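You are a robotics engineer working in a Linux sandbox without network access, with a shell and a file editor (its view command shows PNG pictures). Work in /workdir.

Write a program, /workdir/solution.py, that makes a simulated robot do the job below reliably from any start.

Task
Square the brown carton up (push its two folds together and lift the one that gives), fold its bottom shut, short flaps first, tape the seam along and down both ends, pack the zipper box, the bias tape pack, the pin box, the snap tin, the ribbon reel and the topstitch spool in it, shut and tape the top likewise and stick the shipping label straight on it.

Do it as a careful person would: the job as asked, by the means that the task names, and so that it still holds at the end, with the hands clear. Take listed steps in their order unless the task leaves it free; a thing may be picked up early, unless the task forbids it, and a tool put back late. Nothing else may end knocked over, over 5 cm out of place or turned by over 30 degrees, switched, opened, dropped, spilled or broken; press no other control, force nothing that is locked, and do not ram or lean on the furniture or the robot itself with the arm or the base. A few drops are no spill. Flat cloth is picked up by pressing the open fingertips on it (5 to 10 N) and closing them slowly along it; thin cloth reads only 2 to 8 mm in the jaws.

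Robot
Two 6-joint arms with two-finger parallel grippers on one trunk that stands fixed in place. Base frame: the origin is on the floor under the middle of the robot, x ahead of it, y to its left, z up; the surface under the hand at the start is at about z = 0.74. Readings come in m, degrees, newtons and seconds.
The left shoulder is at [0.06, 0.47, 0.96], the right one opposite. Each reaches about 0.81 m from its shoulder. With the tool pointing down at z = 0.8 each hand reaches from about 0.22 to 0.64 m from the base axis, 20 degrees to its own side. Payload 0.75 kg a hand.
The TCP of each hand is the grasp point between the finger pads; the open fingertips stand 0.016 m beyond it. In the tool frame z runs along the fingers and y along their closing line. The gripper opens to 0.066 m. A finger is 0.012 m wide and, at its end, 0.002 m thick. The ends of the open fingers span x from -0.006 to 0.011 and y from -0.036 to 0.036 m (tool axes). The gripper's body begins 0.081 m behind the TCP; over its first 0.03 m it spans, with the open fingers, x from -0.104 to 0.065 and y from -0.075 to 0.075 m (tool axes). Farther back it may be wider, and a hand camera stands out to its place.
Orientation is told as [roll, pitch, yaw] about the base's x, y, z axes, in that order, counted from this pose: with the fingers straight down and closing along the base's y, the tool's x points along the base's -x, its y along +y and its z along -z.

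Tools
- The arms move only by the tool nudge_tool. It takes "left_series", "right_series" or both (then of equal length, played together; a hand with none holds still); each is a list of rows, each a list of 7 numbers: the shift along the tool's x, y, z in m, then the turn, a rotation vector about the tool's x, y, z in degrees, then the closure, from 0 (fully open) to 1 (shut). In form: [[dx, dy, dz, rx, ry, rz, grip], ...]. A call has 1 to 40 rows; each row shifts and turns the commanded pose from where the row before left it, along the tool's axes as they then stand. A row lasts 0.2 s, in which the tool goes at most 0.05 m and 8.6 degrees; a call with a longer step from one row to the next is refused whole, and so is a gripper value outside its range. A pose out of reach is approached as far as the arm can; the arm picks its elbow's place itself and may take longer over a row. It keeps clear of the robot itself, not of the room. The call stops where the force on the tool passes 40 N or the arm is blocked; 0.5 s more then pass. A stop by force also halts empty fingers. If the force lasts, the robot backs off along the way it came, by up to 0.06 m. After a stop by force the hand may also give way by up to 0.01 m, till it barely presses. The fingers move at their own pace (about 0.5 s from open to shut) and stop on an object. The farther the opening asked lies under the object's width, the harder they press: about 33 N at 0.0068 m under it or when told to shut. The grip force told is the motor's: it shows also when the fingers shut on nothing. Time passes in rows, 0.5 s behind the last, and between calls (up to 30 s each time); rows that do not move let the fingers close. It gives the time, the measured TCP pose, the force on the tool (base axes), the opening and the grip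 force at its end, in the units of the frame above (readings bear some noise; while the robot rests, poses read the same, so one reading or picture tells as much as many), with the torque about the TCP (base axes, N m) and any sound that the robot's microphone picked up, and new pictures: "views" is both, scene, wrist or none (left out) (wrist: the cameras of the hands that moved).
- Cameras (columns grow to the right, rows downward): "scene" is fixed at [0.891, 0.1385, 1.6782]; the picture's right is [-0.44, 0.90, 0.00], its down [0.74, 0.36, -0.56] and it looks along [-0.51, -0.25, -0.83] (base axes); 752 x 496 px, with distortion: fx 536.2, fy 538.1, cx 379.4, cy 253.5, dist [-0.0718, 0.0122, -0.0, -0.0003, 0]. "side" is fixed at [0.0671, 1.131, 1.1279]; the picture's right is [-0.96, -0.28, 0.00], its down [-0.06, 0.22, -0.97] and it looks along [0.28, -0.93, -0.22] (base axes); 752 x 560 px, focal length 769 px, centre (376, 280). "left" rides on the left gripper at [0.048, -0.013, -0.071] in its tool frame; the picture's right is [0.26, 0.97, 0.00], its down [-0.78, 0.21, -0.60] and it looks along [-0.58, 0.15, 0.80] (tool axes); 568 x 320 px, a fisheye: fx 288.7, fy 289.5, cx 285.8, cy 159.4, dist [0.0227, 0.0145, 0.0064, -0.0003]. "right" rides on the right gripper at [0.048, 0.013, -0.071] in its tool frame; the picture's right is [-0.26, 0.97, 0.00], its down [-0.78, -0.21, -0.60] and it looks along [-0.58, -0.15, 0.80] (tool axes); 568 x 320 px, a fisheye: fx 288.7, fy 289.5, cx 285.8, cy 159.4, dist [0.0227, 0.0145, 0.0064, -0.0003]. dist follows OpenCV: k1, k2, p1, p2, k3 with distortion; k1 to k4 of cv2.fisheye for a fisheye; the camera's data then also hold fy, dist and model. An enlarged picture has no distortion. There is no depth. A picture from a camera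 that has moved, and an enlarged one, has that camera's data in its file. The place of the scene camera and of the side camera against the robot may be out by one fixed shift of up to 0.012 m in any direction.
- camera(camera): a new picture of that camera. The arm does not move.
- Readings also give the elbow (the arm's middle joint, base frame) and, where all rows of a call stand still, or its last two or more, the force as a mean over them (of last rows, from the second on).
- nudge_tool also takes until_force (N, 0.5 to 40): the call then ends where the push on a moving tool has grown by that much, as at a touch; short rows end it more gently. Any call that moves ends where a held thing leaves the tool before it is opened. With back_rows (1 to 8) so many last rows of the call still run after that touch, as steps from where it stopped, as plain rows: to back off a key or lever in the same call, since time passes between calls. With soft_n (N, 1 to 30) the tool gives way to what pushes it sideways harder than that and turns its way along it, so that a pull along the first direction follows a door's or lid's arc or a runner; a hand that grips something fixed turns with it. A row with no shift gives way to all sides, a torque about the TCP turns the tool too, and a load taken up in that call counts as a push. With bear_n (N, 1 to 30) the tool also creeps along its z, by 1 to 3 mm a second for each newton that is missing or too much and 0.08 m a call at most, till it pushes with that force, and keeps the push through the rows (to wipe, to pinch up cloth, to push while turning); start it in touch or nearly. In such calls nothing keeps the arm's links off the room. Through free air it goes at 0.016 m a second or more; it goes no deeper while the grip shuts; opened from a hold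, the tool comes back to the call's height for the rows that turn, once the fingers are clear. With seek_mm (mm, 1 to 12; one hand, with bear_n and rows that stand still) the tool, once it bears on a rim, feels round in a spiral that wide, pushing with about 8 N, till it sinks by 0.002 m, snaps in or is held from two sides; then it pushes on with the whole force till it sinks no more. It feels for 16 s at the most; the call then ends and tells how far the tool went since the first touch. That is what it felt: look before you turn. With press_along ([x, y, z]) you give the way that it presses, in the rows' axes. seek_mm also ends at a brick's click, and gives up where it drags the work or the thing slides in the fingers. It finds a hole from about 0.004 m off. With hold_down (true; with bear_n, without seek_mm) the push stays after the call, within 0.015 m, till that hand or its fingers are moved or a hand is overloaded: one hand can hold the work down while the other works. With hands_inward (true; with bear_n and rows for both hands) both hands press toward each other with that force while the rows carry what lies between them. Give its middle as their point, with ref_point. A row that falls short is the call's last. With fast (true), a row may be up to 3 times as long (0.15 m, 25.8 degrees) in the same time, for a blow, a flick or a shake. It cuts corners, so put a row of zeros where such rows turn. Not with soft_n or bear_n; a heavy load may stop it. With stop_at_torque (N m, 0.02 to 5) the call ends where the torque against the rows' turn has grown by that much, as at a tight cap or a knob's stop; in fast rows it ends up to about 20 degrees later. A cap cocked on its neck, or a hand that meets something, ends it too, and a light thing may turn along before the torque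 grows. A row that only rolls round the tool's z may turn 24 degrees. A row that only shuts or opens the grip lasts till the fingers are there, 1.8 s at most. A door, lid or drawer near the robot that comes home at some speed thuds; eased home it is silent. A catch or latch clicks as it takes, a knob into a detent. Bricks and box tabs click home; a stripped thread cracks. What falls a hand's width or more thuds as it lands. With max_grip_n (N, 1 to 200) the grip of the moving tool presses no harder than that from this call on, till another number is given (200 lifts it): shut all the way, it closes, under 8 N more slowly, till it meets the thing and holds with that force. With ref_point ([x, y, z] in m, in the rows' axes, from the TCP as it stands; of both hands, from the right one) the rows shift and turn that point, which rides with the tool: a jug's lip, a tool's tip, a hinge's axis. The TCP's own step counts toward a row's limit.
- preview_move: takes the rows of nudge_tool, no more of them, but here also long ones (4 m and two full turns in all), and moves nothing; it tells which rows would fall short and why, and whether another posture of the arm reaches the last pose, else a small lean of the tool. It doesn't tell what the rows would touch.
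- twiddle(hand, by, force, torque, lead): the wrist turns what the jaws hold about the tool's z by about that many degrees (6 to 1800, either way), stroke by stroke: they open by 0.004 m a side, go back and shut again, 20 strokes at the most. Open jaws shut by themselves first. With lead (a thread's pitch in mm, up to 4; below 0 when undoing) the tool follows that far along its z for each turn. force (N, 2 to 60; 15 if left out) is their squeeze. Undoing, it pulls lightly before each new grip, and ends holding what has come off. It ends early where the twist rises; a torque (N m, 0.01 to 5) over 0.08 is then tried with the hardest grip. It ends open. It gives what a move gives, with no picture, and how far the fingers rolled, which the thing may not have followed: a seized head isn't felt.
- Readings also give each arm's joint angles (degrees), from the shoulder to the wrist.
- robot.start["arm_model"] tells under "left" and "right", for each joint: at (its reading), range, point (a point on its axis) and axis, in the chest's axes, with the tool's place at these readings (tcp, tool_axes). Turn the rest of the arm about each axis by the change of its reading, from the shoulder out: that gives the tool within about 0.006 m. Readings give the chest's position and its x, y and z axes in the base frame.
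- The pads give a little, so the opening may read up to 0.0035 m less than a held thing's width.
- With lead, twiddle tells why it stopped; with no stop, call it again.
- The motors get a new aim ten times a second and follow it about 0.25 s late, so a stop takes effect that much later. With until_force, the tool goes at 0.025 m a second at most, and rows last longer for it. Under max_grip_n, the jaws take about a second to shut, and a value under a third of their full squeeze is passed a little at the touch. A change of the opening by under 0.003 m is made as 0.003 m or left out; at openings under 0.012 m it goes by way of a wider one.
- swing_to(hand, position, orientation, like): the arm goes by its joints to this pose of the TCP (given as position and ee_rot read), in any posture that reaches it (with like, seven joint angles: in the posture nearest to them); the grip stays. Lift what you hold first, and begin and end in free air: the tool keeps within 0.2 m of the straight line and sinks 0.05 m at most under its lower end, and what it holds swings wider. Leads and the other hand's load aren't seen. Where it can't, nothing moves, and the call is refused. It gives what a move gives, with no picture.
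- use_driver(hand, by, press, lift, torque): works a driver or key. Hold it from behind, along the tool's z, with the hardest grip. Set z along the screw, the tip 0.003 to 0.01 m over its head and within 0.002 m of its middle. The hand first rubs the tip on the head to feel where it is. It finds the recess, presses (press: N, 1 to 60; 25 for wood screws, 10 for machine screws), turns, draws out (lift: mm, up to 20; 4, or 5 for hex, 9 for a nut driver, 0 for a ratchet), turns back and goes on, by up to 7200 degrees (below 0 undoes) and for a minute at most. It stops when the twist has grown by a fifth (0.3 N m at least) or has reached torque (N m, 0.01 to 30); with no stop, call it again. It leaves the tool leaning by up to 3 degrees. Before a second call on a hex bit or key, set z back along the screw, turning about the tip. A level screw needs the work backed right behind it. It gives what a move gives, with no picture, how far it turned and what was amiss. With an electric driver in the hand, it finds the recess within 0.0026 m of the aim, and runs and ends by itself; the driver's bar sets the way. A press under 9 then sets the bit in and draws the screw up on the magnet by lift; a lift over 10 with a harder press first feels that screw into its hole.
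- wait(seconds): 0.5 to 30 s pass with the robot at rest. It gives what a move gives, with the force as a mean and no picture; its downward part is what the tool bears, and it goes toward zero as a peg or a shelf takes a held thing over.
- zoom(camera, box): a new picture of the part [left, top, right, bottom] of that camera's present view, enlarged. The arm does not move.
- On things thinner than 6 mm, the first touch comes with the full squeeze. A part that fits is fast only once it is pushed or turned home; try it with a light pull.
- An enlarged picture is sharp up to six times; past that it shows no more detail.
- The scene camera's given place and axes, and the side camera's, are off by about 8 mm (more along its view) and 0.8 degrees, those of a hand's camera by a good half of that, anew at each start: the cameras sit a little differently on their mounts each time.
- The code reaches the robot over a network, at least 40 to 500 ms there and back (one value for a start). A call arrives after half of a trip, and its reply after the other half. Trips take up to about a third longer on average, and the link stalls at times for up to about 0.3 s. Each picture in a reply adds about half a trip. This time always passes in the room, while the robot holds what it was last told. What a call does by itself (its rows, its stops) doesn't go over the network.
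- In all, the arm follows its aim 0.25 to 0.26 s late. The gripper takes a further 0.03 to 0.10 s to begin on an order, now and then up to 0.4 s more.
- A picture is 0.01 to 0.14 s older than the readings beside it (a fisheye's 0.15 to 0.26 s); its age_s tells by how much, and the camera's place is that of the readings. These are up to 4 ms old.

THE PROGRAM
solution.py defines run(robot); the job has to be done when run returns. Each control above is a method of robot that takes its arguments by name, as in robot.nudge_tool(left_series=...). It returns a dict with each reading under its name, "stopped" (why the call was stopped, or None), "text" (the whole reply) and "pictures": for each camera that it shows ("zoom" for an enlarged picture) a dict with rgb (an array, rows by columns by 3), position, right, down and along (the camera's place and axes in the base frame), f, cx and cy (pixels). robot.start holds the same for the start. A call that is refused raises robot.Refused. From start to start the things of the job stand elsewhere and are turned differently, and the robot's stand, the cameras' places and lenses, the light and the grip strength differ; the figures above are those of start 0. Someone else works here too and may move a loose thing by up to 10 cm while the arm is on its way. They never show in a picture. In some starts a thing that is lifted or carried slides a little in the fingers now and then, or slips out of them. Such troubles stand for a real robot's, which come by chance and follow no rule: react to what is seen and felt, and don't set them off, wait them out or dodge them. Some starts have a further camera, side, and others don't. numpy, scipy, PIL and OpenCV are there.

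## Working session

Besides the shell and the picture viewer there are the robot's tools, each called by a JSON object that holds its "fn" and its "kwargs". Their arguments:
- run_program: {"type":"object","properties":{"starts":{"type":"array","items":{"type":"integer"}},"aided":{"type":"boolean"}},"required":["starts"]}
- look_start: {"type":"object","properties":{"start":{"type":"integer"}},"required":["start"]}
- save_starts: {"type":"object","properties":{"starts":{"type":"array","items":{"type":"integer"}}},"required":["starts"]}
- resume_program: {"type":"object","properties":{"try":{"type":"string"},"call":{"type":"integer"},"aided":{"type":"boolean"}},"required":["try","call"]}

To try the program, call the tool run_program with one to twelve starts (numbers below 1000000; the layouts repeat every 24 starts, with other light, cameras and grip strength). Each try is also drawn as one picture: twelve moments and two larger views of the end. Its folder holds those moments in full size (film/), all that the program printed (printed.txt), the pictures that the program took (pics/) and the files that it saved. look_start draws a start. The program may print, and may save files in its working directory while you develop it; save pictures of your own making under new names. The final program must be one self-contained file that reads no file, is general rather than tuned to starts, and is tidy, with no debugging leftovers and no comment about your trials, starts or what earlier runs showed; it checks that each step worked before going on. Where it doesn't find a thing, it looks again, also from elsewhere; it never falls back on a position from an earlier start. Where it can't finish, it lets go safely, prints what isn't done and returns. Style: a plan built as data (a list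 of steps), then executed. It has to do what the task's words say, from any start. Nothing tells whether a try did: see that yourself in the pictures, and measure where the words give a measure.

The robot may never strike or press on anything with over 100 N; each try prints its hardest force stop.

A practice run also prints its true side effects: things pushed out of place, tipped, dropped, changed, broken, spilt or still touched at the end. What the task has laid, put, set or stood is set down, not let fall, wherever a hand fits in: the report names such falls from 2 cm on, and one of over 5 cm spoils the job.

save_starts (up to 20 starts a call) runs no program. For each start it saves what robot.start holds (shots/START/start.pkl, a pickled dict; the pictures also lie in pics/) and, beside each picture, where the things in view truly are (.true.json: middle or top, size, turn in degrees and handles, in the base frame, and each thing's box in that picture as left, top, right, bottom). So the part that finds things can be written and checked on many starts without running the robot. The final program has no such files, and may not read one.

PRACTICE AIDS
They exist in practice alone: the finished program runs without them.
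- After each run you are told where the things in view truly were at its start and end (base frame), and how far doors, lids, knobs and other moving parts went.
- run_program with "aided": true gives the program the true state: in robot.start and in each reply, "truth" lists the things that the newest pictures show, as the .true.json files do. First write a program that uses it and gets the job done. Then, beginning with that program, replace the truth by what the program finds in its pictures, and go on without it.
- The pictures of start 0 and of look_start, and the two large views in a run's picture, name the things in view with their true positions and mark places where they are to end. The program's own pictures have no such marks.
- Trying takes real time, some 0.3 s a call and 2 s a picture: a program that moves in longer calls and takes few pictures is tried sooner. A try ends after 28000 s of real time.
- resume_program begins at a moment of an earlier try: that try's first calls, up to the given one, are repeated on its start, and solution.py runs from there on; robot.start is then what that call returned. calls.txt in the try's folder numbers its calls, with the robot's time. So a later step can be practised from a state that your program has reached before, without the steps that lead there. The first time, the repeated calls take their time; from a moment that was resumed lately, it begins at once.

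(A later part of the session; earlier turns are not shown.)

```bash
cd /workdir; cat dev/eyes.py; cat dev/dbg.py dev/L
```

```text
from sight import *
from scipy.linalg import block_diag

# ---------------------------------------------------------------- finding things

TABLE = 0.74
CAMERA_PLAY = np.diag([0.15] * 3 + [0.0007] * 3)
FINGER_HULL = np.array([(np.interp(z, (-0.065, -0.019, 0.016), xs), np.interp(z, (-0.065, -0.019, 0.016), ys), z)
                        for xs in ((-0.022, -0.01, -0.003), (0.03, 0.017, 0.008))
                        for ys in ((0, 0, 0), (0.042, 0.016, 0.001)) for z in np.linspace(-0.065, 0.016, 15)])
BODY_HULL = np.array([(x, y, z) for x in (-0.06, 0.065) for y in (-0.075, 0.075) for z in (-0.07, -0.15, -0.25)])
RAISED = {'tape gun': 0.029, 'label': 0.075}


def beyond(points, middle, half_length, half_width):
    """How far points lie outside an oblong whose middle is on the x axis."""
    return np.maximum(np.abs(points[..., 0] - middle) - half_length, np.abs(points[..., 1]) - half_width)


class Eyes:
    """Finds things with the hands' cameras. Each good sighting also tells more about the joints' offsets."""

    def __init__(self, rig):
        self.rig, self.mounts, doubts = rig, {}, []
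        for side, arm in rig.arms.items():
            self.mounts[side] = self.find_mount(rig.reply['pictures'][side], *arm.told[:2])
            shifts = self.levers(arm, arm.q, arm.p)[3:] / 0.004
            doubts += [np.linalg.cholesky(np.linalg.inv(np.eye(6) / 2.6 ** 2 + shifts.T @ shifts)), 0.4 * np.eye(3)]
        self.errors, self.doubt = np.zeros((2, 9)), block_diag(*doubts)

    @staticmethod
    def find_mount(data, p, R):
        """The camera's place and axes on its hand, from where the open fingers are in its picture."""
        picture = Picture(data)
        picture.place, picture.axes = (picture.place - p) @ R, R.T @ picture.axes
        fit = Fit([picture], [finger(1), finger(-1)], lambda _: [(np.zeros(3), np.eye(3))] * 2, [], [],
                  [np.diag([0.3] * 3 + [0.004] * 3)]).settle(28)
        return picture.pose(fit.unpack(fit.state)[1][0])

    @staticmethod
    def levers(arm, q, point):
        """How a point of the hand turns and shifts with each joint."""
        axes, points = arm.chain(q)[2:]
        return np.vstack([axes.T, np.radians(np.cross(axes, point - points)).T])

    def take(self, *sides):
        pictures = []
        for side in sides:
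            picture, arm = Picture(self.rig.call('camera', camera=side)['pictures'][side]), self.rig.arms[side]
            picture.side, picture.told = side, arm.told
            self.aim(picture)
            for other in self.rig.arms.values():
                hulls = [(FINGER_HULL + Y * other.width / 2) * (1, way, 1) for way in (1, -1)]
                for hull in hulls + [BODY_HULL] * (other is not arm):
                    picture.hide(other.p + hull @ other.R.T)
            pictures.append(picture)
        return pictures

    def aim(self, picture):
        """Sets a picture's camera by what is now known of the errors. Returns how it sways with their doubt."""
        arm, hand = self.rig.arms[picture.side], SIDES.index(picture.side)
        p, R, q = arm.corrected(*picture.told)
        R = R @ rot(self.errors[hand, 6:])
        picture.place, picture.axes = p + R @ self.mounts[picture.side][0], R @ self.mounts[picture.side][1]
        on_mount = np.vstack([R, np.radians(np.cross(R.T, picture.place - p)).T])
        return np.hstack([self.levers(arm, q, picture.place), on_mount]) @ self.doubt[9 * hand:9 * hand + 9]

    def fit(self, pictures, solids, posing, guess, spread):
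        sway = np.hstack([np.vstack([self.aim(picture) for picture in pictures]), block_diag(*[CAMERA_PLAY] * len(pictures))])
        return Fit(pictures, solids, posing, guess, spread, sway.reshape(len(pictures), 6, -1))

    def learn(self, fit):
        shared = slice(fit.count, fit.count + self.errors.size)
        self.errors += (self.doubt @ fit.state[shared]).reshape(2, 9)
        self.doubt = self.doubt @ np.linalg.cholesky(np.linalg.inv(fit.information + np.eye(len(fit.state)))[shared, shared])
        for errors, arm in zip(self.errors, self.rig.arms.values()):
            arm.offsets = errors[:6].copy()
            arm.p, arm.R, arm.q = arm.corrected(*arm.told)

    def accept(self, fit, what):
        quality, count = fit.quality()
        self.last = fit
        if quality < 0.5 or count < 20:
            raise Setback(f'{what} is not seen clearly')
        if quality > 0.7:
            self.learn(fit)

    def search(self, pictures, colour, height, pattern, yaws):
        """Slides and turns a pattern of weights over a plan of where a colour is. Returns where it matches best."""
        def grid(xs, ys, z):
            return np.stack(np.meshgrid(xs, ys, [z], indexing='ij'), axis=-1)[:, :, 0]

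        points, plan = grid(np.arange(0.1, 0.85, 0.005), np.arange(-0.7, 0.5, 0.005), TABLE + height), 0
        for picture in pictures:
            self.aim(picture)
            plan += picture.read((2 * picture.share(colour) - 1) * picture.clear, picture.project(points))
        around = grid(*[np.arange(-66, 67) * 0.005] * 2, 0)
        scores = np.array([cv2.filter2D(plan.clip(-1, 1), -1, np.float32(pattern(around @ rot(Z * yaw)))) for yaw in yaws])
        turn, row, column = np.unravel_index(scores.argmax(), scores.shape)
        return Frame(points[row, column], yaws[turn])

    # ------------------------------------------------------------ loose things

    def fit_things(self, pictures, places):
        def posing(numbers):
            return [(vec(x, y, place.origin[2]), rot(Z * yaw))
                    for (name, place), (x, y, yaw) in zip(places.items(), numbers.reshape(-1, 3)) for _ in SHAPES[name]]

        return self.fit(pictures, [solid for name in places for solid in SHAPES[name]], posing,
                        np.ravel([(*place.origin[:2], place.yaw) for place in places.values()]), (0.015, 0.015, 12) * len(places))

    def try_place(self, pictures, name, guess):
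        """Fits a thing's shape near a guess. Returns how surely it is there, and its place."""
        pictures = [picture for picture in pictures if picture.shows(guess.origin)] or pictures
        distance = np.linalg.norm(pictures[0].place - guess.origin)
        fit = self.fit_things(pictures, {name: guess}).settle(min(40, int(7 / distance)))
        quality, count = fit.quality()
        self.last = fit
        return quality * count / (count + 12), Frame((*fit.numbers[:2], guess.origin[2]), fit.numbers[2])

    def guesses(self, pictures, name, level):
        """Places for a thing, from the patches of its colour."""
        if name == 'label':
            yield self.search(pictures, 'bright', level - TABLE, lambda points: np.select(
                [beyond(points, 0, 0.057, 0.046) < 0, beyond(points, 0.026, 0.059, 0.06) < 0], [0.7, -1]), range(-42, 43, 6))
            return
        solid = SHAPES[name][0]
        middle, extent = solid.corners.mean(axis=0), np.ptp(solid.corners, axis=0)
        for picture in pictures:
            self.aim(picture)
            for outline in picture.patches(solid.colour):
                centre, size, yaw = cv2.minAreaRect(np.float32(picture.on_level(outline, level + middle[2])[:, :2]))
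                patch = Frame((*centre, level), wrap(yaw + 90 * (size[1] > size[0]), 180))
                if 0.45 * extent[:2].max() < max(size) < 1.3 * np.linalg.norm(extent) and 0.1 < centre[0] < 0.9:
                    yield Frame(patch(*-middle[:2], 0), patch.yaw)

    def thing(self, pictures, name, expected=None):
        """The place of a thing, looked for first where it is expected; None if it is not seen."""
        tries = [self.try_place(pictures, name, expected)] if expected else []
        if not tries or tries[0][0] < 0.55:
            level = expected.origin[2] if expected else TABLE + RAISED.get(name, 0)
            tries += [self.try_place(pictures, name, guess) for guess in self.guesses(pictures, name, level)]
        sureness, place = max(tries, key=lambda result: result[0], default=(0, None))
        self.sure = sureness
        return place if sureness > 0.42 else None

    def layout(self, pictures):
        """The places of all loose things that are seen."""
        places = {name: place for name in SHAPES if (place := self.thing(pictures, name))}
        if places:
            fit = self.fit_things(pictures, places).settle(12)
            self.learn(fit)
            places = {name: Frame((x, y, place.origin[2]), yaw)
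                      for (name, place), (x, y, yaw) in zip(places.items(), fit.numbers.reshape(-1, 3))}
        return places

    def is_bare(self, pictures, spot, radius):
        """Whether nothing but table top is seen around a spot."""
        points = spot + radius * np.array([(x, y, 0) for x in np.linspace(-1, 1, 13) for y in np.linspace(-1, 1, 13)])
        seen = plain = 0
        for picture in pictures:
            pixels = picture.project(points[None])
            clear = picture.read(picture.clear, pixels)
            top = np.maximum(picture.share('white'), picture.share('wood')) * (picture.value > 75)
            seen, plain = seen + clear, plain + clear * picture.read(top, pixels)
        return np.mean(seen > 0.5) > 0.5 and np.sum(plain < 0.3 * seen) < 4

    # ------------------------------------------------------------ the carton

    def fit_flat(self, pictures, flat, shear):
        def posing(numbers):
            x, y, yaw, opened = numbers[:4]
            place = Frame((x, y, TABLE), yaw)
            return carton_poses(place(0.085 * cosd(opened), 0, 0.004 + 0.085 * sind(opened)), place.R @ rot(X * 90), opened,
                                numbers[4:], np.zeros(4))

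        return self.fit(pictures, CARTON_SOLIDS, posing, (*flat.origin[:2], flat.yaw, shear, 0, 0, 0, 0),
                        (0.02, 0.02, 5, 8 if shear > 5 else 2, 1, 2, 2, 2))

    def flat(self, pictures, expected, shears):
        """The place of the lying carton's lower wall, and how far the carton stands open."""
        def pattern(points):
            out = beyond(points, 0.085, 0.207, 0.134)
            return np.select([out < -0.025, out < 0, out < 0.025], [0.3, 1, -1])

        places = [self.search(pictures, 'brown', 0.008, pattern, range(-135, -44, 3))] + [expected] * bool(expected)
        fit = max((self.fit_flat(pictures, place, shear).settle(30) for place in places for shear in shears), key=Fit.score)
        self.accept(fit, 'the lying carton')
        return Frame((*fit.numbers[:2], TABLE), fit.numbers[2]), fit.numbers[3]

    def carton(self, pictures, expected, middle, roll, flaps, lower, loose):
        """The place of the squared carton, the angle between its walls, and how far its upper flaps are folded in.

        The flaps named by `loose` may be far from the angles given."""
        def posing(numbers):
            place = Frame((*numbers[:2], TABLE), numbers[2])
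            return carton_poses(place(*middle), place.R @ rot(X * roll), numbers[3], numbers[4:], [lower] * 4)

        def fit_at(place):
            return self.fit(pictures, CARTON_SOLIDS, posing, (*place.origin[:2], place.yaw, 90, *flaps),
                            (0.015, 0.015, 5, 3, *[7 if index in loose else 1.5 for index in range(4)])).settle(30)

        fit = fit_at(expected)
        if fit.quality()[0] < 0.75:
            tries = np.random.default_rng(0).uniform(-1, 1, (16, 3)) * (0.07, 0.07, 18)
            fit = max([fit] + [fit_at(Frame(expected(x, y, 0), expected.yaw + turn)) for x, y, turn in tries], key=Fit.score)
        for index in loose:
            fit.sweep(4 + index, [fit.numbers[4 + index], *range(-60, 125, 3)])
        self.accept(fit.settle(8), 'the carton')
        return Frame((*fit.numbers[:2], TABLE), fit.numbers[2]), fit.numbers[3], fit.numbers[4:]

    def taped(self, pictures, points, across, outward):
        """For each point on the carton, how much richer in colour it is than the card on both sides; nan if unseen."""
        band = points[:, None] + across * vec(-0.014, -0.009, 0.009, 0.014, -0.046, -0.038, 0.038, 0.046)[:, None]
        gains = np.full(len(points), np.nan)
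        for picture in pictures:
            self.aim(picture)
            pixels = picture.project(band)
            seen = (picture.read(picture.clear, pixels) > 0.9) & (unit(picture.place - points.mean(axis=0)) @ outward > 0.3)
            richness = np.where(seen, picture.read(picture.richness, pixels), np.nan)
            for index in np.flatnonzero(seen[:, :4].all(axis=1) & seen[:, 4:].any(axis=1)):
                gains[index] = np.fmax(gains[index], np.median(richness[index, :4]) - np.nanmedian(richness[index, 4:]))
        return gains
import os,pickle,time
from core import *
import lib
from lib import project,truth
np.set_printoptions(precision=3,suppress=True,linewidth=160)
f_=lambda v:','.join('%d'%round(x) for x in v)
Arm.weight=0.; Arm.weight_at=np.zeros(3)
class Dbg:
    n=0; quiet=False
    def call(s,name,**a):
        s.n+=1; r=getattr(s.robot,name)(**a)
        if name not in('camera','zoom'):
            for ln in r['text'].split('\n'):
                if not any(ln.startswith(k) for k in ('t:','left_','right_','chest','stops so','stopped')) and 'joints allow' not in ln and ln.strip(): print('   NOTE',s.n,ln[:200])
            if r['stopped']: print('   STOP',s.n,r['stopped'][:160])
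        if 'truth' in r and r['truth']: s.T={**getattr(s,'T',{}),**truth(r)}; s.Tnow=truth(r)
        return r
    def rep(s,h,tag='',want=None,pt=(0,0,0),q=False):
        a=s.arms[h]; g=want or a.goal; pt=np.array(pt)
        print(f"[{s.n}]{tag} {h[0]} p={f_((a.p+a.R@pt)*1000)} e={f_((a.p+a.R@pt-g[0]-g[1]@pt)*1000)} r={f_(rotvec(a.R@g[1].T))} F={f_(a.force)} w={a.width*1000:.0f}"+(f" q={f_(a.q)}" if q else ''))
    def snap(s,P,size=.25,cam='scene',say=True):
        pic=s.fixed[cam]; u,v=project(pic,P)[0]; k=size*pic['f']/np.linalg.norm(np.array(P)-pic['position']); H,W=pic['rgb'].shape[:2]
        r=s.call('zoom',camera=cam,box=[float(x) for x in (max(0,u-k),max(0,v-k*.66),min(W,u+k),min(H,v+k*.66))])
        if say: s.say()
        return r
    def say(s):
        T=getattr(s,'Tnow',{}); out=[]
        for n,t in sorted(T.items()):
            if 'now' in t and 'back wall' not in n: out.append(''.join(w[0] for w in n.split()[2:4])+'=%d'%t['now'])
        o=lambda n:(f"{n.split()[-1]}({f_(np.array(T[n]['centre'])*1000)} yaw {T[n].get('yaw')} tilt {T[n].get('tilt')}) " if n in T else '')
        print(f'   [{s.n}] T',o('brown carton')+o('red tape gun'),' '.join(out))
    def save(s,name):
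        pickle.dump({k:v for k,v in s.__dict__.items() if k not in('robot','reply')},open(f'/workdir/dev/st/{name}.pkl','wb')); print('SAVED',name,'at call',s.n)
class DRig(Dbg,Rig): pass
def begin(robot,name=None,cls=DRig):
    if name:
        b=cls.__new__(cls); b.__dict__.update(pickle.load(open(f'/workdir/dev/st/{name}.pkl','rb'))); b.robot=robot
        if 'left_position' in robot.start: b.note(robot.start)
    else:
        b=cls(robot); b.fixed={k:v for k,v in robot.start['pictures'].items() if k in('scene','side')}; b.T=b.Tnow=truth(robot.start)
    return b
def at(P,R,pt,grip=None): return (np.array(P,float)-R@np.array(pt),R,grip)
from scipy.optimize import least_squares
def gun_true(b,guess):
    t=b.T['red tape gun']; c=np.array(t['centre']); h=np.array(t['handles'][0])
    def res(x):
        G=rot(x)@guess; hz=np.hypot(G[0,0],G[1,0])
        return np.r_[(G@vec(-.093,-.017,0)-(h-c))*1000,np.degrees(np.arccos(np.clip(G[2,2],-1,1)))-t['tilt'],wrap(np.degrees(np.arctan2(G[1,0],G[0,0]))-t['yaw'])*hz*(hz>.3)]
    s=least_squares(res,np.zeros(3)); return c,rot(s.x)@guess
def gun_in_tool(b,guess,say=True):
    r=b.right; c,G=gun_true(b,r.R@guess); Gt=r.R.T@G; ro=r.R.T@(c+G@vec(.141,-.05,0)-r.p)
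    if say: print('      gun: roller',f_((c+G@vec(.141,-.05,0))*1000),'in tool',f_(ro*1000),'turn',f_(rotvec(Gt@np.diag([1.,-1,-1]))),'w',f_(G[:,2]*100),'phi %.0f'%np.degrees(np.arctan2(-G[2,1],-G[2,0])))
    return Gt,ro

import geom
def obst(**boxes):
    """obst(name=(centre,half[,R]) or None)"""
    for k,v in boxes.items():
        if v is None: geom.OBST.pop(k,None)
        else: geom.OBST[k]=(np.array(v[0],float),v[2] if len(v)>2 else np.eye(3),np.array(v[1],float))
#!/bin/bash
# dev/L RUN [from] [to]
cat /workdir/runs/$1*/log.txt | sed -n "/== ${2:-}/,/== ${3:-zzz}/p" | sed 's/gun([^)]*)//; s/(the readings are.*//' | cut -c1-${W:-140}
```

{"fn": "run_program", "kwargs": {"starts": [0,2,6,9,13,20], "aided": true}}

```text
start 0: the program ran to its end; ended at 321 s after 170 calls; force stops 0; side effects: parcel left bottom is still touched; picture: runs/074_start0/film.png
truly, at the start (base frame, m): brown carton middle [0.405, -0.165, 0.742], turned -70.0 degrees; zipper box middle [0.32, 0.252, 0.754], turned -30.0 degrees; brown carton inside top [0.363, -0.18, 0.828], turned -70.0 degrees; bias tape pack middle [0.349, 0.028, 0.751], turned -89.0 degrees; pin box middle [0.407, 0.156, 0.752], turned -176.0 degrees; snap tin middle [0.445, 0.071, 0.755], turned 22.0 degrees; ribbon reel middle [0.293, 0.12, 0.754], turned 166.0 degrees; topstitch spool middle [0.522, 0.187, 0.768], turned 111.0 degrees; shipping label middle [0.615, 0.09, 0.815], turned -96.0 degrees; brown carton left bottom flap middle [0.309, -0.162, 0.749], turned to 0.0 degrees (shut 90.0, open 0.0); brown carton front bottom flap middle [0.317, -0.197, 0.742], turned to 0.0 degrees (shut 90.0, open 0.0); brown carton left wall middle [0.393, -0.132, 0.749], turned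 to 2.0 degrees (shut 90.0, open 0.0); brown carton back bottom flap middle [0.374, -0.357, 0.752], turned to 0.0 degrees (shut 90.0, open 0.0); brown carton back wall middle [0.462, -0.325, 0.752], turned to 178.0 degrees (shut 90.0, open 0.0); brown carton left top flap middle [0.478, -0.102, 0.749], turned to 0.0 degrees (shut 90.0, open 0.0); brown carton front top flap middle [0.493, -0.134, 0.742], turned to 0.0 degrees (shut 90.0, open 0.0)
truly, at the end (base frame, m): brown carton middle [0.358, -0.043, 0.873], turned -49.0 degrees; zipper box middle [0.32, 0.252, 0.754], turned -30.0 degrees; brown carton inside top [0.406, -0.003, 0.948], turned -49.0 degrees; bias tape pack middle [0.363, 0.397, 0.751], turned -1.0 degrees; pin box middle [0.364, 0.675, 0.752], turned 180.0 degrees; snap tin middle [0.423, 0.259, 0.755], turned 68.0 degrees; ribbon reel middle [0.366, 0.536, 0.754], turned -139.0 degrees; topstitch spool middle [0.522, 0.187, 0.768], turned 111.0 degrees; shipping label middle [0.615, 0.09, 0.815], turned -96.0 degrees; brown carton left bottom flap middle [0.319, -0.031, 0.962], turned to -0.2 degrees (shut 90.0, open 0.0); brown carton front bottom flap middle [0.331, -0.069, 0.959], turned to -0.0 degrees (shut 90.0, open 0.0); brown carton left wall middle [0.345, -0.006, 0.88], turned to 7.7 degrees (shut 90.0, open 0.0); brown carton back bottom flap middle [0.46, -0.179, 0.965], turned to 0.0 degrees (shut 90.0, open 0.0); brown carton right bottom flap middle [0.475, -0.215, 0.955], turned to 0.0 degrees (shut 90.0, open 0.0); brown carton back wall middle [0.487, -0.153, 0.879], turned to 172.3 degrees (shut 90.0, open 0.0); brown carton left top flap middle [0.37, 0.019, 0.797], turned to 0.0 degrees (shut 90.0, open 0.0)
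truly, parts that move: brown carton left bottom flap turns from 90 (shut) to 0 (open) degrees: 0 at the start, -0.5 to 0.6 on the way, -0.2 at the end; brown carton front bottom flap turns from 90 (shut) to 0 (open) degrees: 0 at the start, 0 to 0 on the way, -0 at the end; brown carton left wall turns from 90 (shut) to 0 (open) degrees: 2 at the start, 2 to 8.5 on the way, 7.7 at the end; brown carton back bottom flap turns from 90 (shut) to 0 (open) degrees: 0 at the start, 0 to 0 on the way, 0 at the end; brown carton back wall turns from 90 (shut) to 0 (open) degrees: 178 at the start, 171.5 to 178 on the way, 172.3 at the end; brown carton left top flap turns from 90 (shut) to 0 (open) degrees: 0 at the start, 0 to 0 on the way, 0 at the end; brown carton front top flap turns from 90 (shut) to 0 (open) degrees: 0 at the start, 0 to 0.4 on the way, 0.4 at the end; brown carton back top flap turns from 90 (shut) to 0 (open) degrees: 0 at the start, 0 to 0 on the way, -0 at the end
== square_up [] call 96 t=176
core.Setback: the lying carton is not seen clearly

start 2: the program ran to its end; ended at 511 s after 307 calls; force stops 0; side effects: none; picture: runs/074_start2/film.png
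truly, at the start (base frame, m): brown carton middle [0.455, -0.216, 0.742], turned -72.0 degrees; zipper box middle [0.33, 0.227, 0.754], turned -79.0 degrees; brown carton inside top [0.413, -0.229, 0.828], turned -72.0 degrees; bias tape pack middle [0.377, 0.045, 0.751], turned -110.0 degrees; pin box middle [0.291, 0.013, 0.752], turned -98.0 degrees; snap tin middle [0.521, 0.231, 0.755], turned -124.0 degrees; ribbon reel middle [0.48, 0.065, 0.754], turned 91.0 degrees; topstitch spool middle [0.438, 0.164, 0.768], turned 23.0 degrees; shipping label middle [0.587, 0.105, 0.815], turned -90.0 degrees; label feeder middle [0.613, 0.105, 0.777], turned -90.0 degrees; brown carton left bottom flap middle [0.359, -0.21, 0.749], turned to 0.0 degrees (shut 90.0, open 0.0); brown carton front bottom flap middle [0.366, -0.245, 0.742], turned to 0.0 degrees (shut 90.0, open 0.0); brown carton left top flap middle [0.53, -0.154, 0.749], turned to 0.0 degrees (shut 90.0, open 0.0); brown carton left wall middle [0.444, -0.182, 0.749], turned to 2.0 degrees (shut 90.0, open 0.0); brown carton front top flap middle [0.544, -0.187, 0.742], turned to 0.0 degrees (shut 90.0, open 0.0)
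truly, at the end (base frame, m): brown carton middle [0.489, -0.188, 0.742], turned -106.0 degrees; zipper box middle [0.455, 0.436, 0.754], turned -1.0 degrees; brown carton inside top [0.446, -0.176, 0.828], turned -106.0 degrees; bias tape pack middle [0.362, 0.379, 0.751], turned -1.0 degrees; pin box middle [0.363, 0.516, 0.752], turned -1.0 degrees; snap tin middle [0.521, 0.231, 0.755], turned -124.0 degrees; ribbon reel middle [0.368, 0.654, 0.754], turned 96.0 degrees; topstitch spool middle [0.438, 0.164, 0.768], turned 23.0 degrees; shipping label middle [0.587, 0.105, 0.815], turned -90.0 degrees; brown carton left bottom flap middle [0.412, -0.13, 0.748], turned to 0.3 degrees (shut 90.0, open 0.0); brown carton front bottom flap middle [0.399, -0.162, 0.742], turned to 0.0 degrees (shut 90.0, open 0.0); brown carton back bottom flap middle [0.352, -0.326, 0.752], turned to 0.0 degrees (shut 90.0, open 0.0); brown carton right bottom flap middle [0.346, -0.361, 0.745], turned to 0.0 degrees (shut 90.0, open 0.0); brown carton left wall middle [0.499, -0.155, 0.749], turned to 2.0 degrees (shut 90.0, open 0.0); brown carton back wall middle [0.442, -0.352, 0.752], turned to 178.0 degrees (shut 90.0, open 0.0); brown carton right wall middle [0.432, -0.386, 0.745], turned to 2.0 degrees (shut 90.0, open 0.0)
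truly, parts that move: brown carton left bottom flap turns from 90 (shut) to 0 (open) degrees: 0 at the start, 0 to 1.9 on the way, 0.3 at the end; brown carton front bottom flap turns from 90 (shut) to 0 (open) degrees: 0 at the start, -1.5 to 0 on the way, 0 at the end; brown carton left top flap turns from 90 (shut) to 0 (open) degrees: 0 at the start, 0 to 0 on the way, 0 at the end; brown carton left wall turns from 90 (shut) to 0 (open) degrees: 2 at the start, 2 to 2 on the way, 2 at the end; brown carton front top flap turns from 90 (shut) to 0 (open) degrees: 0 at the start, 0 to 0.2 on the way, 0.2 at the end; brown carton back bottom flap turns from 90 (shut) to 0 (open) degrees: 0 at the start, 0 to 0 on the way, 0 at the end; brown carton back wall turns from 90 (shut) to 0 (open) degrees: 178 at the start, 178 to 178 on the way, 178 at the end; brown carton right bottom flap turns from 90 (shut) to 0 (open) degrees: -0 at the start, -0 to -0 on the way, 0 at the end
== square_up [] call 90 t=156
core.Setback: the carton is not squared up

start 6: the program ran to its end; ended at 400 s after 217 calls; force stops 0; side effects: parcel left bottom is still touched; picture: runs/074_start6/film.png
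truly, at the start (base frame, m): brown carton middle [0.527, -0.271, 0.742], turned -104.0 degrees; zipper box middle [0.307, 0.157, 0.754], turned -79.0 degrees; brown carton inside top [0.484, -0.26, 0.828], turned -104.0 degrees; bias tape pack middle [0.447, -0.003, 0.751], turned -88.0 degrees; pin box middle [0.341, -0.079, 0.752], turned -105.0 degrees; snap tin middle [0.611, 0.186, 0.755], turned -180.0 degrees; ribbon reel middle [0.588, -0.08, 0.754], turned -69.0 degrees; topstitch spool middle [0.364, 0.025, 0.768], turned -103.0 degrees; shipping label middle [0.552, 0.083, 0.815], turned -91.0 degrees; brown carton front bottom flap middle [0.436, -0.248, 0.742], turned to 0.0 degrees (shut 90.0, open 0.0); brown carton back bottom flap middle [0.395, -0.413, 0.752], turned to 0.0 degrees (shut 90.0, open 0.0); brown carton left bottom flap middle [0.448, -0.215, 0.749], turned to 0.0 degrees (shut 90.0, open 0.0); brown carton back wall middle [0.486, -0.436, 0.752], turned to 178.0 degrees (shut 90.0, open 0.0); brown carton left wall middle [0.536, -0.237, 0.749], turned to 2.0 degrees (shut 90.0, open 0.0); label feeder middle [0.578, 0.082, 0.777], turned -91.0 degrees; brown carton front top flap middle [0.618, -0.294, 0.742], turned to 0.0 degrees (shut 90.0, open 0.0)
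truly, at the end (base frame, m): brown carton middle [0.345, -0.063, 0.865], turned -52.0 degrees; zipper box middle [0.356, 0.483, 0.754], turned 1.0 degrees; brown carton inside top [0.391, -0.031, 0.944], turned -52.0 degrees; bias tape pack middle [0.35, 0.626, 0.751], turned 1.0 degrees; pin box middle [0.444, 0.398, 0.752], turned 3.0 degrees; snap tin middle [0.619, 0.201, 0.755], turned -170.0 degrees; ribbon reel middle [0.443, 0.725, 0.754], turned 11.0 degrees; topstitch spool middle [0.359, 0.344, 0.768], turned -61.0 degrees; shipping label middle [0.566, 0.128, 0.815], turned -110.0 degrees; brown carton left bottom flap middle [0.309, -0.046, 0.958], turned to -2.7 degrees (shut 90.0, open 0.0); brown carton front bottom flap middle [0.313, -0.092, 0.948], turned to -0.0 degrees (shut 90.0, open 0.0); brown carton left wall middle [0.339, -0.02, 0.877], turned to 14.1 degrees (shut 90.0, open 0.0); brown carton right bottom flap middle [0.454, -0.239, 0.948], turned to 0.0 degrees (shut 90.0, open 0.0); brown carton back bottom flap middle [0.446, -0.198, 0.964], turned to 0.2 degrees (shut 90.0, open 0.0); brown carton left top flap middle [0.371, 0.007, 0.798], turned to -0.5 degrees (shut 90.0, open 0.0); brown carton back wall middle [0.479, -0.169, 0.881], turned to 165.9 degrees (shut 90.0, open 0.0)
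truly, parts that move: brown carton front bottom flap turns from 90 (shut) to 0 (open) degrees: 0 at the start, -0.8 to 0.1 on the way, -0 at the end; brown carton back bottom flap turns from 90 (shut) to 0 (open) degrees: 0 at the start, 0 to 0.2 on the way, 0.2 at the end; brown carton left bottom flap turns from 90 (shut) to 0 (open) degrees: 0 at the start, -2.7 to 2.4 on the way, -2.7 at the end; brown carton back wall turns from 90 (shut) to 0 (open) degrees: 178 at the start, 148.3 to 178 on the way, 165.9 at the end; brown carton left wall turns from 90 (shut) to 0 (open) degrees: 2 at the start, 2 to 31.5 on the way, 14.1 at the end; brown carton front top flap turns from 90 (shut) to 0 (open) degrees: 0 at the start, -0.2 to 0.9 on the way, 0.8 at the end; brown carton left top flap turns from 90 (shut) to 0 (open) degrees: 0 at the start, -0.5 to 0 on the way, -0.5 at the end; brown carton right bottom flap turns from 90 (shut) to 0 (open) degrees: -0 at the start, -0 to -0 on the way, 0 at the end
== square_up [] call 123 t=221
core.Setback: the lying carton is not seen clearly

start 9: the program ran to its end; ended at 644 s after 337 calls; force stops 0; side effects: parcel left top is still touched; parcel back top is still touched; parcel right top is still touched; parcel left is still touched; picture: runs/074_start9/film.png
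truly, at the start (base frame, m): brown carton middle [0.36, -0.215, 0.742], turned -87.0 degrees; zipper box middle [0.346, 0.177, 0.754], turned 9.0 degrees; brown carton inside top [0.315, -0.217, 0.828], turned -87.0 degrees; bias tape pack middle [0.425, -0.002, 0.751], turned 94.0 degrees; pin box middle [0.3, -0.043, 0.752], turned 5.0 degrees; snap tin middle [0.66, -0.155, 0.755], turned -163.0 degrees; ribbon reel middle [0.312, 0.075, 0.754], turned 93.0 degrees; topstitch spool middle [0.507, 0.176, 0.768], turned 10.0 degrees; shipping label middle [0.594, 0.139, 0.815], turned -86.0 degrees; brown carton back top flap middle [0.463, -0.38, 0.752], turned to 0.0 degrees (shut 90.0, open 0.0); brown carton back wall middle [0.369, -0.385, 0.752], turned to 178.0 degrees (shut 90.0, open 0.0); brown carton back bottom flap middle [0.275, -0.39, 0.752], turned to 0.0 degrees (shut 90.0, open 0.0); brown carton front top flap middle [0.454, -0.21, 0.742], turned to 0.0 degrees (shut 90.0, open 0.0); brown carton left top flap middle [0.448, -0.175, 0.749], turned to 0.0 degrees (shut 90.0, open 0.0); brown carton left wall middle [0.358, -0.18, 0.749], turned to 2.0 degrees (shut 90.0, open 0.0); brown carton front bottom flap middle [0.266, -0.22, 0.742], turned to 0.0 degrees (shut 90.0, open 0.0)
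truly, at the end (base frame, m): brown carton middle [0.376, -0.228, 0.878], turned -44.0 degrees; zipper box middle [0.355, 0.479, 0.754], turned 0.0 degrees; brown carton inside top [0.432, -0.17, 0.934], turned -44.0 degrees; bias tape pack middle [0.355, 0.62, 0.751], turned 179.0 degrees; pin box middle [0.449, 0.401, 0.752], turned 0.0 degrees; snap tin middle [0.449, 0.719, 0.755], turned -72.0 degrees; ribbon reel middle [0.358, 0.339, 0.754], turned 151.0 degrees; topstitch spool middle [0.507, 0.176, 0.768], turned 10.0 degrees; shipping label middle [0.594, 0.139, 0.815], turned -86.0 degrees; brown carton right top flap middle [0.532, -0.242, 0.801], turned to 5.0 degrees (shut 90.0, open 0.0); brown carton right wall middle [0.526, -0.253, 0.89], turned to 87.7 degrees (shut 90.0, open 0.0); brown carton left top flap middle [0.373, -0.09, 0.805], turned to 27.9 degrees (shut 90.0, open 0.0); brown carton back top flap middle [0.508, -0.101, 0.808], turned to 2.1 degrees (shut 90.0, open 0.0); brown carton right bottom flap middle [0.491, -0.226, 0.937], turned to 90.0 degrees (shut 90.0, open 0.0); brown carton back wall middle [0.5, -0.109, 0.902], turned to 92.3 degrees (shut 90.0, open 0.0); brown carton left wall middle [0.351, -0.083, 0.889], turned to 87.7 degrees (shut 90.0, open 0.0)
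truly, parts that move: brown carton back top flap turns from 90 (shut) to 0 (open) degrees: 0 at the start, -1 to 2.1 on the way, 2.1 at the end; brown carton back wall turns from 90 (shut) to 0 (open) degrees: 178 at the start, 45 to 178 on the way, 92.3 at the end; brown carton back bottom flap turns from 90 (shut) to 0 (open) degrees: 0 at the start, -1.8 to 90.3 on the way, 90.3 at the end; brown carton front top flap turns from 90 (shut) to 0 (open) degrees: 0 at the start, 0 to 0.3 on the way, 0.3 at the end; brown carton left top flap turns from 90 (shut) to 0 (open) degrees: 0 at the start, -0.3 to 30.1 on the way, 27.9 at the end; brown carton left wall turns from 90 (shut) to 0 (open) degrees: 2 at the start, 2 to 135 on the way, 87.7 at the end; brown carton front bottom flap turns from 90 (shut) to 0 (open) degrees: 0 at the start, -1.5 to 90.3 on the way, 90.2 at the end; brown carton left bottom flap turns from 90 (shut) to 0 (open) degrees: 0 at the start, -18.6 to 156.3 on the way, 90.1 at the end
== turn_over [] call 324 t=623
core.Setback: the right arm does not reach [ 0.633 -0.266  0.989]

start 13: the program ran to its end; ended at 1276 s after 595 calls; force stops 0; side effects: none; picture: runs/074_start13/film.png
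truly, at the start (base frame, m): brown carton middle [0.427, -0.105, 0.742], turned -90.0 degrees; zipper box middle [0.32, 0.267, 0.754], turned -178.0 degrees; brown carton inside top [0.382, -0.105, 0.828], turned -90.0 degrees; bias tape pack middle [0.525, 0.079, 0.751], turned -141.0 degrees; pin box middle [0.312, 0.096, 0.752], turned -130.0 degrees; snap tin middle [0.418, 0.177, 0.755], turned -104.0 degrees; ribbon reel middle [0.597, 0.264, 0.754], turned 5.0 degrees; topstitch spool middle [0.498, 0.281, 0.768], turned 180.0 degrees; shipping label middle [0.622, 0.16, 0.815], turned -90.0 degrees; brown carton left bottom flap middle [0.337, -0.07, 0.749], turned to 0.0 degrees (shut 90.0, open 0.0); brown carton front bottom flap middle [0.333, -0.105, 0.742], turned to 0.0 degrees (shut 90.0, open 0.0); brown carton left wall middle [0.427, -0.07, 0.749], turned to 2.0 degrees (shut 90.0, open 0.0); brown carton back bottom flap middle [0.333, -0.275, 0.752], turned to 0.0 degrees (shut 90.0, open 0.0); brown carton left top flap middle [0.517, -0.07, 0.749], turned to 0.0 degrees (shut 90.0, open 0.0); brown carton back wall middle [0.427, -0.275, 0.752], turned to 178.0 degrees (shut 90.0, open 0.0); brown carton front top flap middle [0.521, -0.105, 0.742], turned to 0.0 degrees (shut 90.0, open 0.0)
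truly, at the end (base frame, m): brown carton middle [0.51, -0.074, 0.792], turned -58.0 degrees; zipper box middle [0.409, -0.122, 0.783], turned -132.0 degrees; brown carton inside top [0.436, -0.119, 0.748], turned -58.0 degrees; bias tape pack middle [0.393, -0.114, 0.758], turned -146.0 degrees; pin box middle [0.433, -0.148, 0.758], turned 33.0 degrees; snap tin middle [0.506, -0.168, 0.762], turned 155.0 degrees; ribbon reel middle [0.457, -0.053, 0.761], turned 115.0 degrees; topstitch spool middle [0.483, -0.091, 0.772], turned -124.0 degrees; shipping label middle [0.622, 0.16, 0.815], turned -90.0 degrees; brown carton left top flap middle [0.355, 0.008, 0.868], turned to -48.9 degrees (shut 90.0, open 0.0); brown carton front top flap middle [0.536, -0.057, 0.873], turned to -45.9 degrees (shut 90.0, open 0.0); brown carton back top flap middle [0.339, -0.188, 0.872], turned to -47.1 degrees (shut 90.0, open 0.0); brown carton right top flap middle [0.504, -0.229, 0.882], turned to -5.4 degrees (shut 90.0, open 0.0); brown carton left wall middle [0.373, -0.019, 0.792], turned to 87.7 degrees (shut 90.0, open 0.0); brown carton back wall middle [0.366, -0.171, 0.792], turned to 92.3 degrees (shut 90.0, open 0.0); brown carton left bottom flap middle [0.397, -0.055, 0.746], turned to 89.8 degrees (shut 90.0, open 0.0)
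truly, parts that move: brown carton left bottom flap turns from 90 (shut) to 0 (open) degrees: 0 at the start, -15.9 to 157.6 on the way, 89.8 at the end; brown carton front bottom flap turns from 90 (shut) to 0 (open) degrees: 0 at the start, -1.5 to 90.3 on the way, 90.1 at the end; brown carton left wall turns from 90 (shut) to 0 (open) degrees: 2 at the start, 2 to 89.7 on the way, 87.7 at the end; brown carton back bottom flap turns from 90 (shut) to 0 (open) degrees: 0 at the start, -1.6 to 90.3 on the way, 90.1 at the end; brown carton left top flap turns from 90 (shut) to 0 (open) degrees: 0 at the start, -90.5 to 28.1 on the way, -48.9 at the end; brown carton back wall turns from 90 (shut) to 0 (open) degrees: 178 at the start, 45 to 178 on the way, 92.3 at the end; brown carton front top flap turns from 90 (shut) to 0 (open) degrees: 0 at the start, -90.3 to 1.9 on the way, -45.9 at the end; brown carton back top flap turns from 90 (shut) to 0 (open) degrees: 0 at the start, -93 to 2.1 on the way, -47.1 at the end
== fold_short_flaps [] call 581 t=1238
core.Setback: a short flap did not fold

start 20: the program ran to its end; ended at 1008 s after 546 calls; force stops 0; side effects: parcel right top is still touched; topstitch spool was let fall 2 cm into its place; picture: runs/074_start20/film.png
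truly, at the start (base frame, m): brown carton middle [0.432, -0.118, 0.742], turned -82.0 degrees; zipper box middle [0.307, 0.26, 0.754], turned 80.0 degrees; brown carton inside top [0.388, -0.125, 0.828], turned -82.0 degrees; bias tape pack middle [0.627, 0.292, 0.751], turned -32.0 degrees; pin box middle [0.388, 0.079, 0.752], turned -75.0 degrees; snap tin middle [0.298, 0.08, 0.755], turned 29.0 degrees; ribbon reel middle [0.414, 0.239, 0.754], turned -37.0 degrees; topstitch spool middle [0.51, 0.091, 0.768], turned -63.0 degrees; shipping label middle [0.622, 0.145, 0.815], turned -81.0 degrees; brown carton left bottom flap middle [0.338, -0.097, 0.749], turned to 0.0 degrees (shut 90.0, open 0.0); brown carton front bottom flap middle [0.34, -0.132, 0.742], turned to 0.0 degrees (shut 90.0, open 0.0); brown carton left wall middle [0.427, -0.084, 0.749], turned to 2.0 degrees (shut 90.0, open 0.0); brown carton back bottom flap middle [0.364, -0.3, 0.752], turned to 0.0 degrees (shut 90.0, open 0.0); brown carton left top flap middle [0.516, -0.071, 0.749], turned to 0.0 degrees (shut 90.0, open 0.0); brown carton front top flap middle [0.525, -0.105, 0.742], turned to 0.0 degrees (shut 90.0, open 0.0); brown carton back wall middle [0.457, -0.286, 0.752], turned to 178.0 degrees (shut 90.0, open 0.0)
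truly, at the end (base frame, m): brown carton middle [0.496, -0.12, 0.792], turned -43.0 degrees; zipper box middle [0.401, -0.197, 0.771], turned -136.0 degrees; brown carton inside top [0.437, -0.183, 0.748], turned -43.0 degrees; bias tape pack middle [0.379, -0.148, 0.758], turned -137.0 degrees; pin box middle [0.438, -0.223, 0.758], turned 48.0 degrees; snap tin middle [0.435, -0.217, 0.796], turned -179.0 degrees; ribbon reel middle [0.439, -0.107, 0.761], turned 51.0 degrees; topstitch spool middle [0.474, -0.146, 0.772], turned -20.0 degrees; shipping label middle [0.622, 0.145, 0.815], turned -81.0 degrees; brown carton right top flap middle [0.528, -0.267, 0.882], turned to 1.6 degrees (shut 90.0, open 0.0); brown carton left top flap middle [0.329, -0.085, 0.873], turned to -37.5 degrees (shut 90.0, open 0.0); brown carton right wall middle [0.528, -0.268, 0.792], turned to 88.3 degrees (shut 90.0, open 0.0); brown carton left wall middle [0.349, -0.102, 0.792], turned to 88.3 degrees (shut 90.0, open 0.0); brown carton front top flap middle [0.517, -0.097, 0.873], turned to -46.7 degrees (shut 90.0, open 0.0); brown carton back top flap middle [0.36, -0.274, 0.872], turned to -47.4 degrees (shut 90.0, open 0.0); brown carton back wall middle [0.382, -0.25, 0.792], turned to 91.7 degrees (shut 90.0, open 0.0)
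truly, parts that move: brown carton left bottom flap turns from 90 (shut) to 0 (open) degrees: 0 at the start, -18.1 to 154.9 on the way, 89.9 at the end; brown carton front bottom flap turns from 90 (shut) to 0 (open) degrees: 0 at the start, -1.6 to 90.3 on the way, 90.1 at the end; brown carton left wall turns from 90 (shut) to 0 (open) degrees: 2 at the start, 2 to 92.1 on the way, 88.3 at the end; brown carton back bottom flap turns from 90 (shut) to 0 (open) degrees: 0 at the start, -2.5 to 90.3 on the way, 90.1 at the end; brown carton left top flap turns from 90 (shut) to 0 (open) degrees: 0 at the start, -71.3 to 27.3 on the way, -37.5 at the end; brown carton front top flap turns from 90 (shut) to 0 (open) degrees: 0 at the start, -94.1 to 1.8 on the way, -46.7 at the end; brown carton back wall turns from 90 (shut) to 0 (open) degrees: 178 at the start, 45 to 178 on the way, 91.7 at the end; brown carton right bottom flap turns from 90 (shut) to 0 (open) degrees: -0 at the start, -1 to 161.7 on the way, 89.9 at the end
== fold_short_flaps [] call 536 t=986
core.Setback: the left arm does not reach [ 0.409 -0.166  0.872]
```

```bash
cd /workdir; for k in 0 2 6; do echo "#### $k"; W=190 dev/L 074_start$k/ ; done 2>&1 | head -220; ls runs | tail -8
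```

```text
#### 0
cat: '/workdir/runs/074_start0/*/log.txt': No such file or directory
#### 2
cat: '/workdir/runs/074_start2/*/log.txt': No such file or directory
#### 6
cat: '/workdir/runs/074_start6/*/log.txt': No such file or directory
073_start6
073_start9
074_start0
074_start13
074_start2
074_start20
074_start6
074_start9
```

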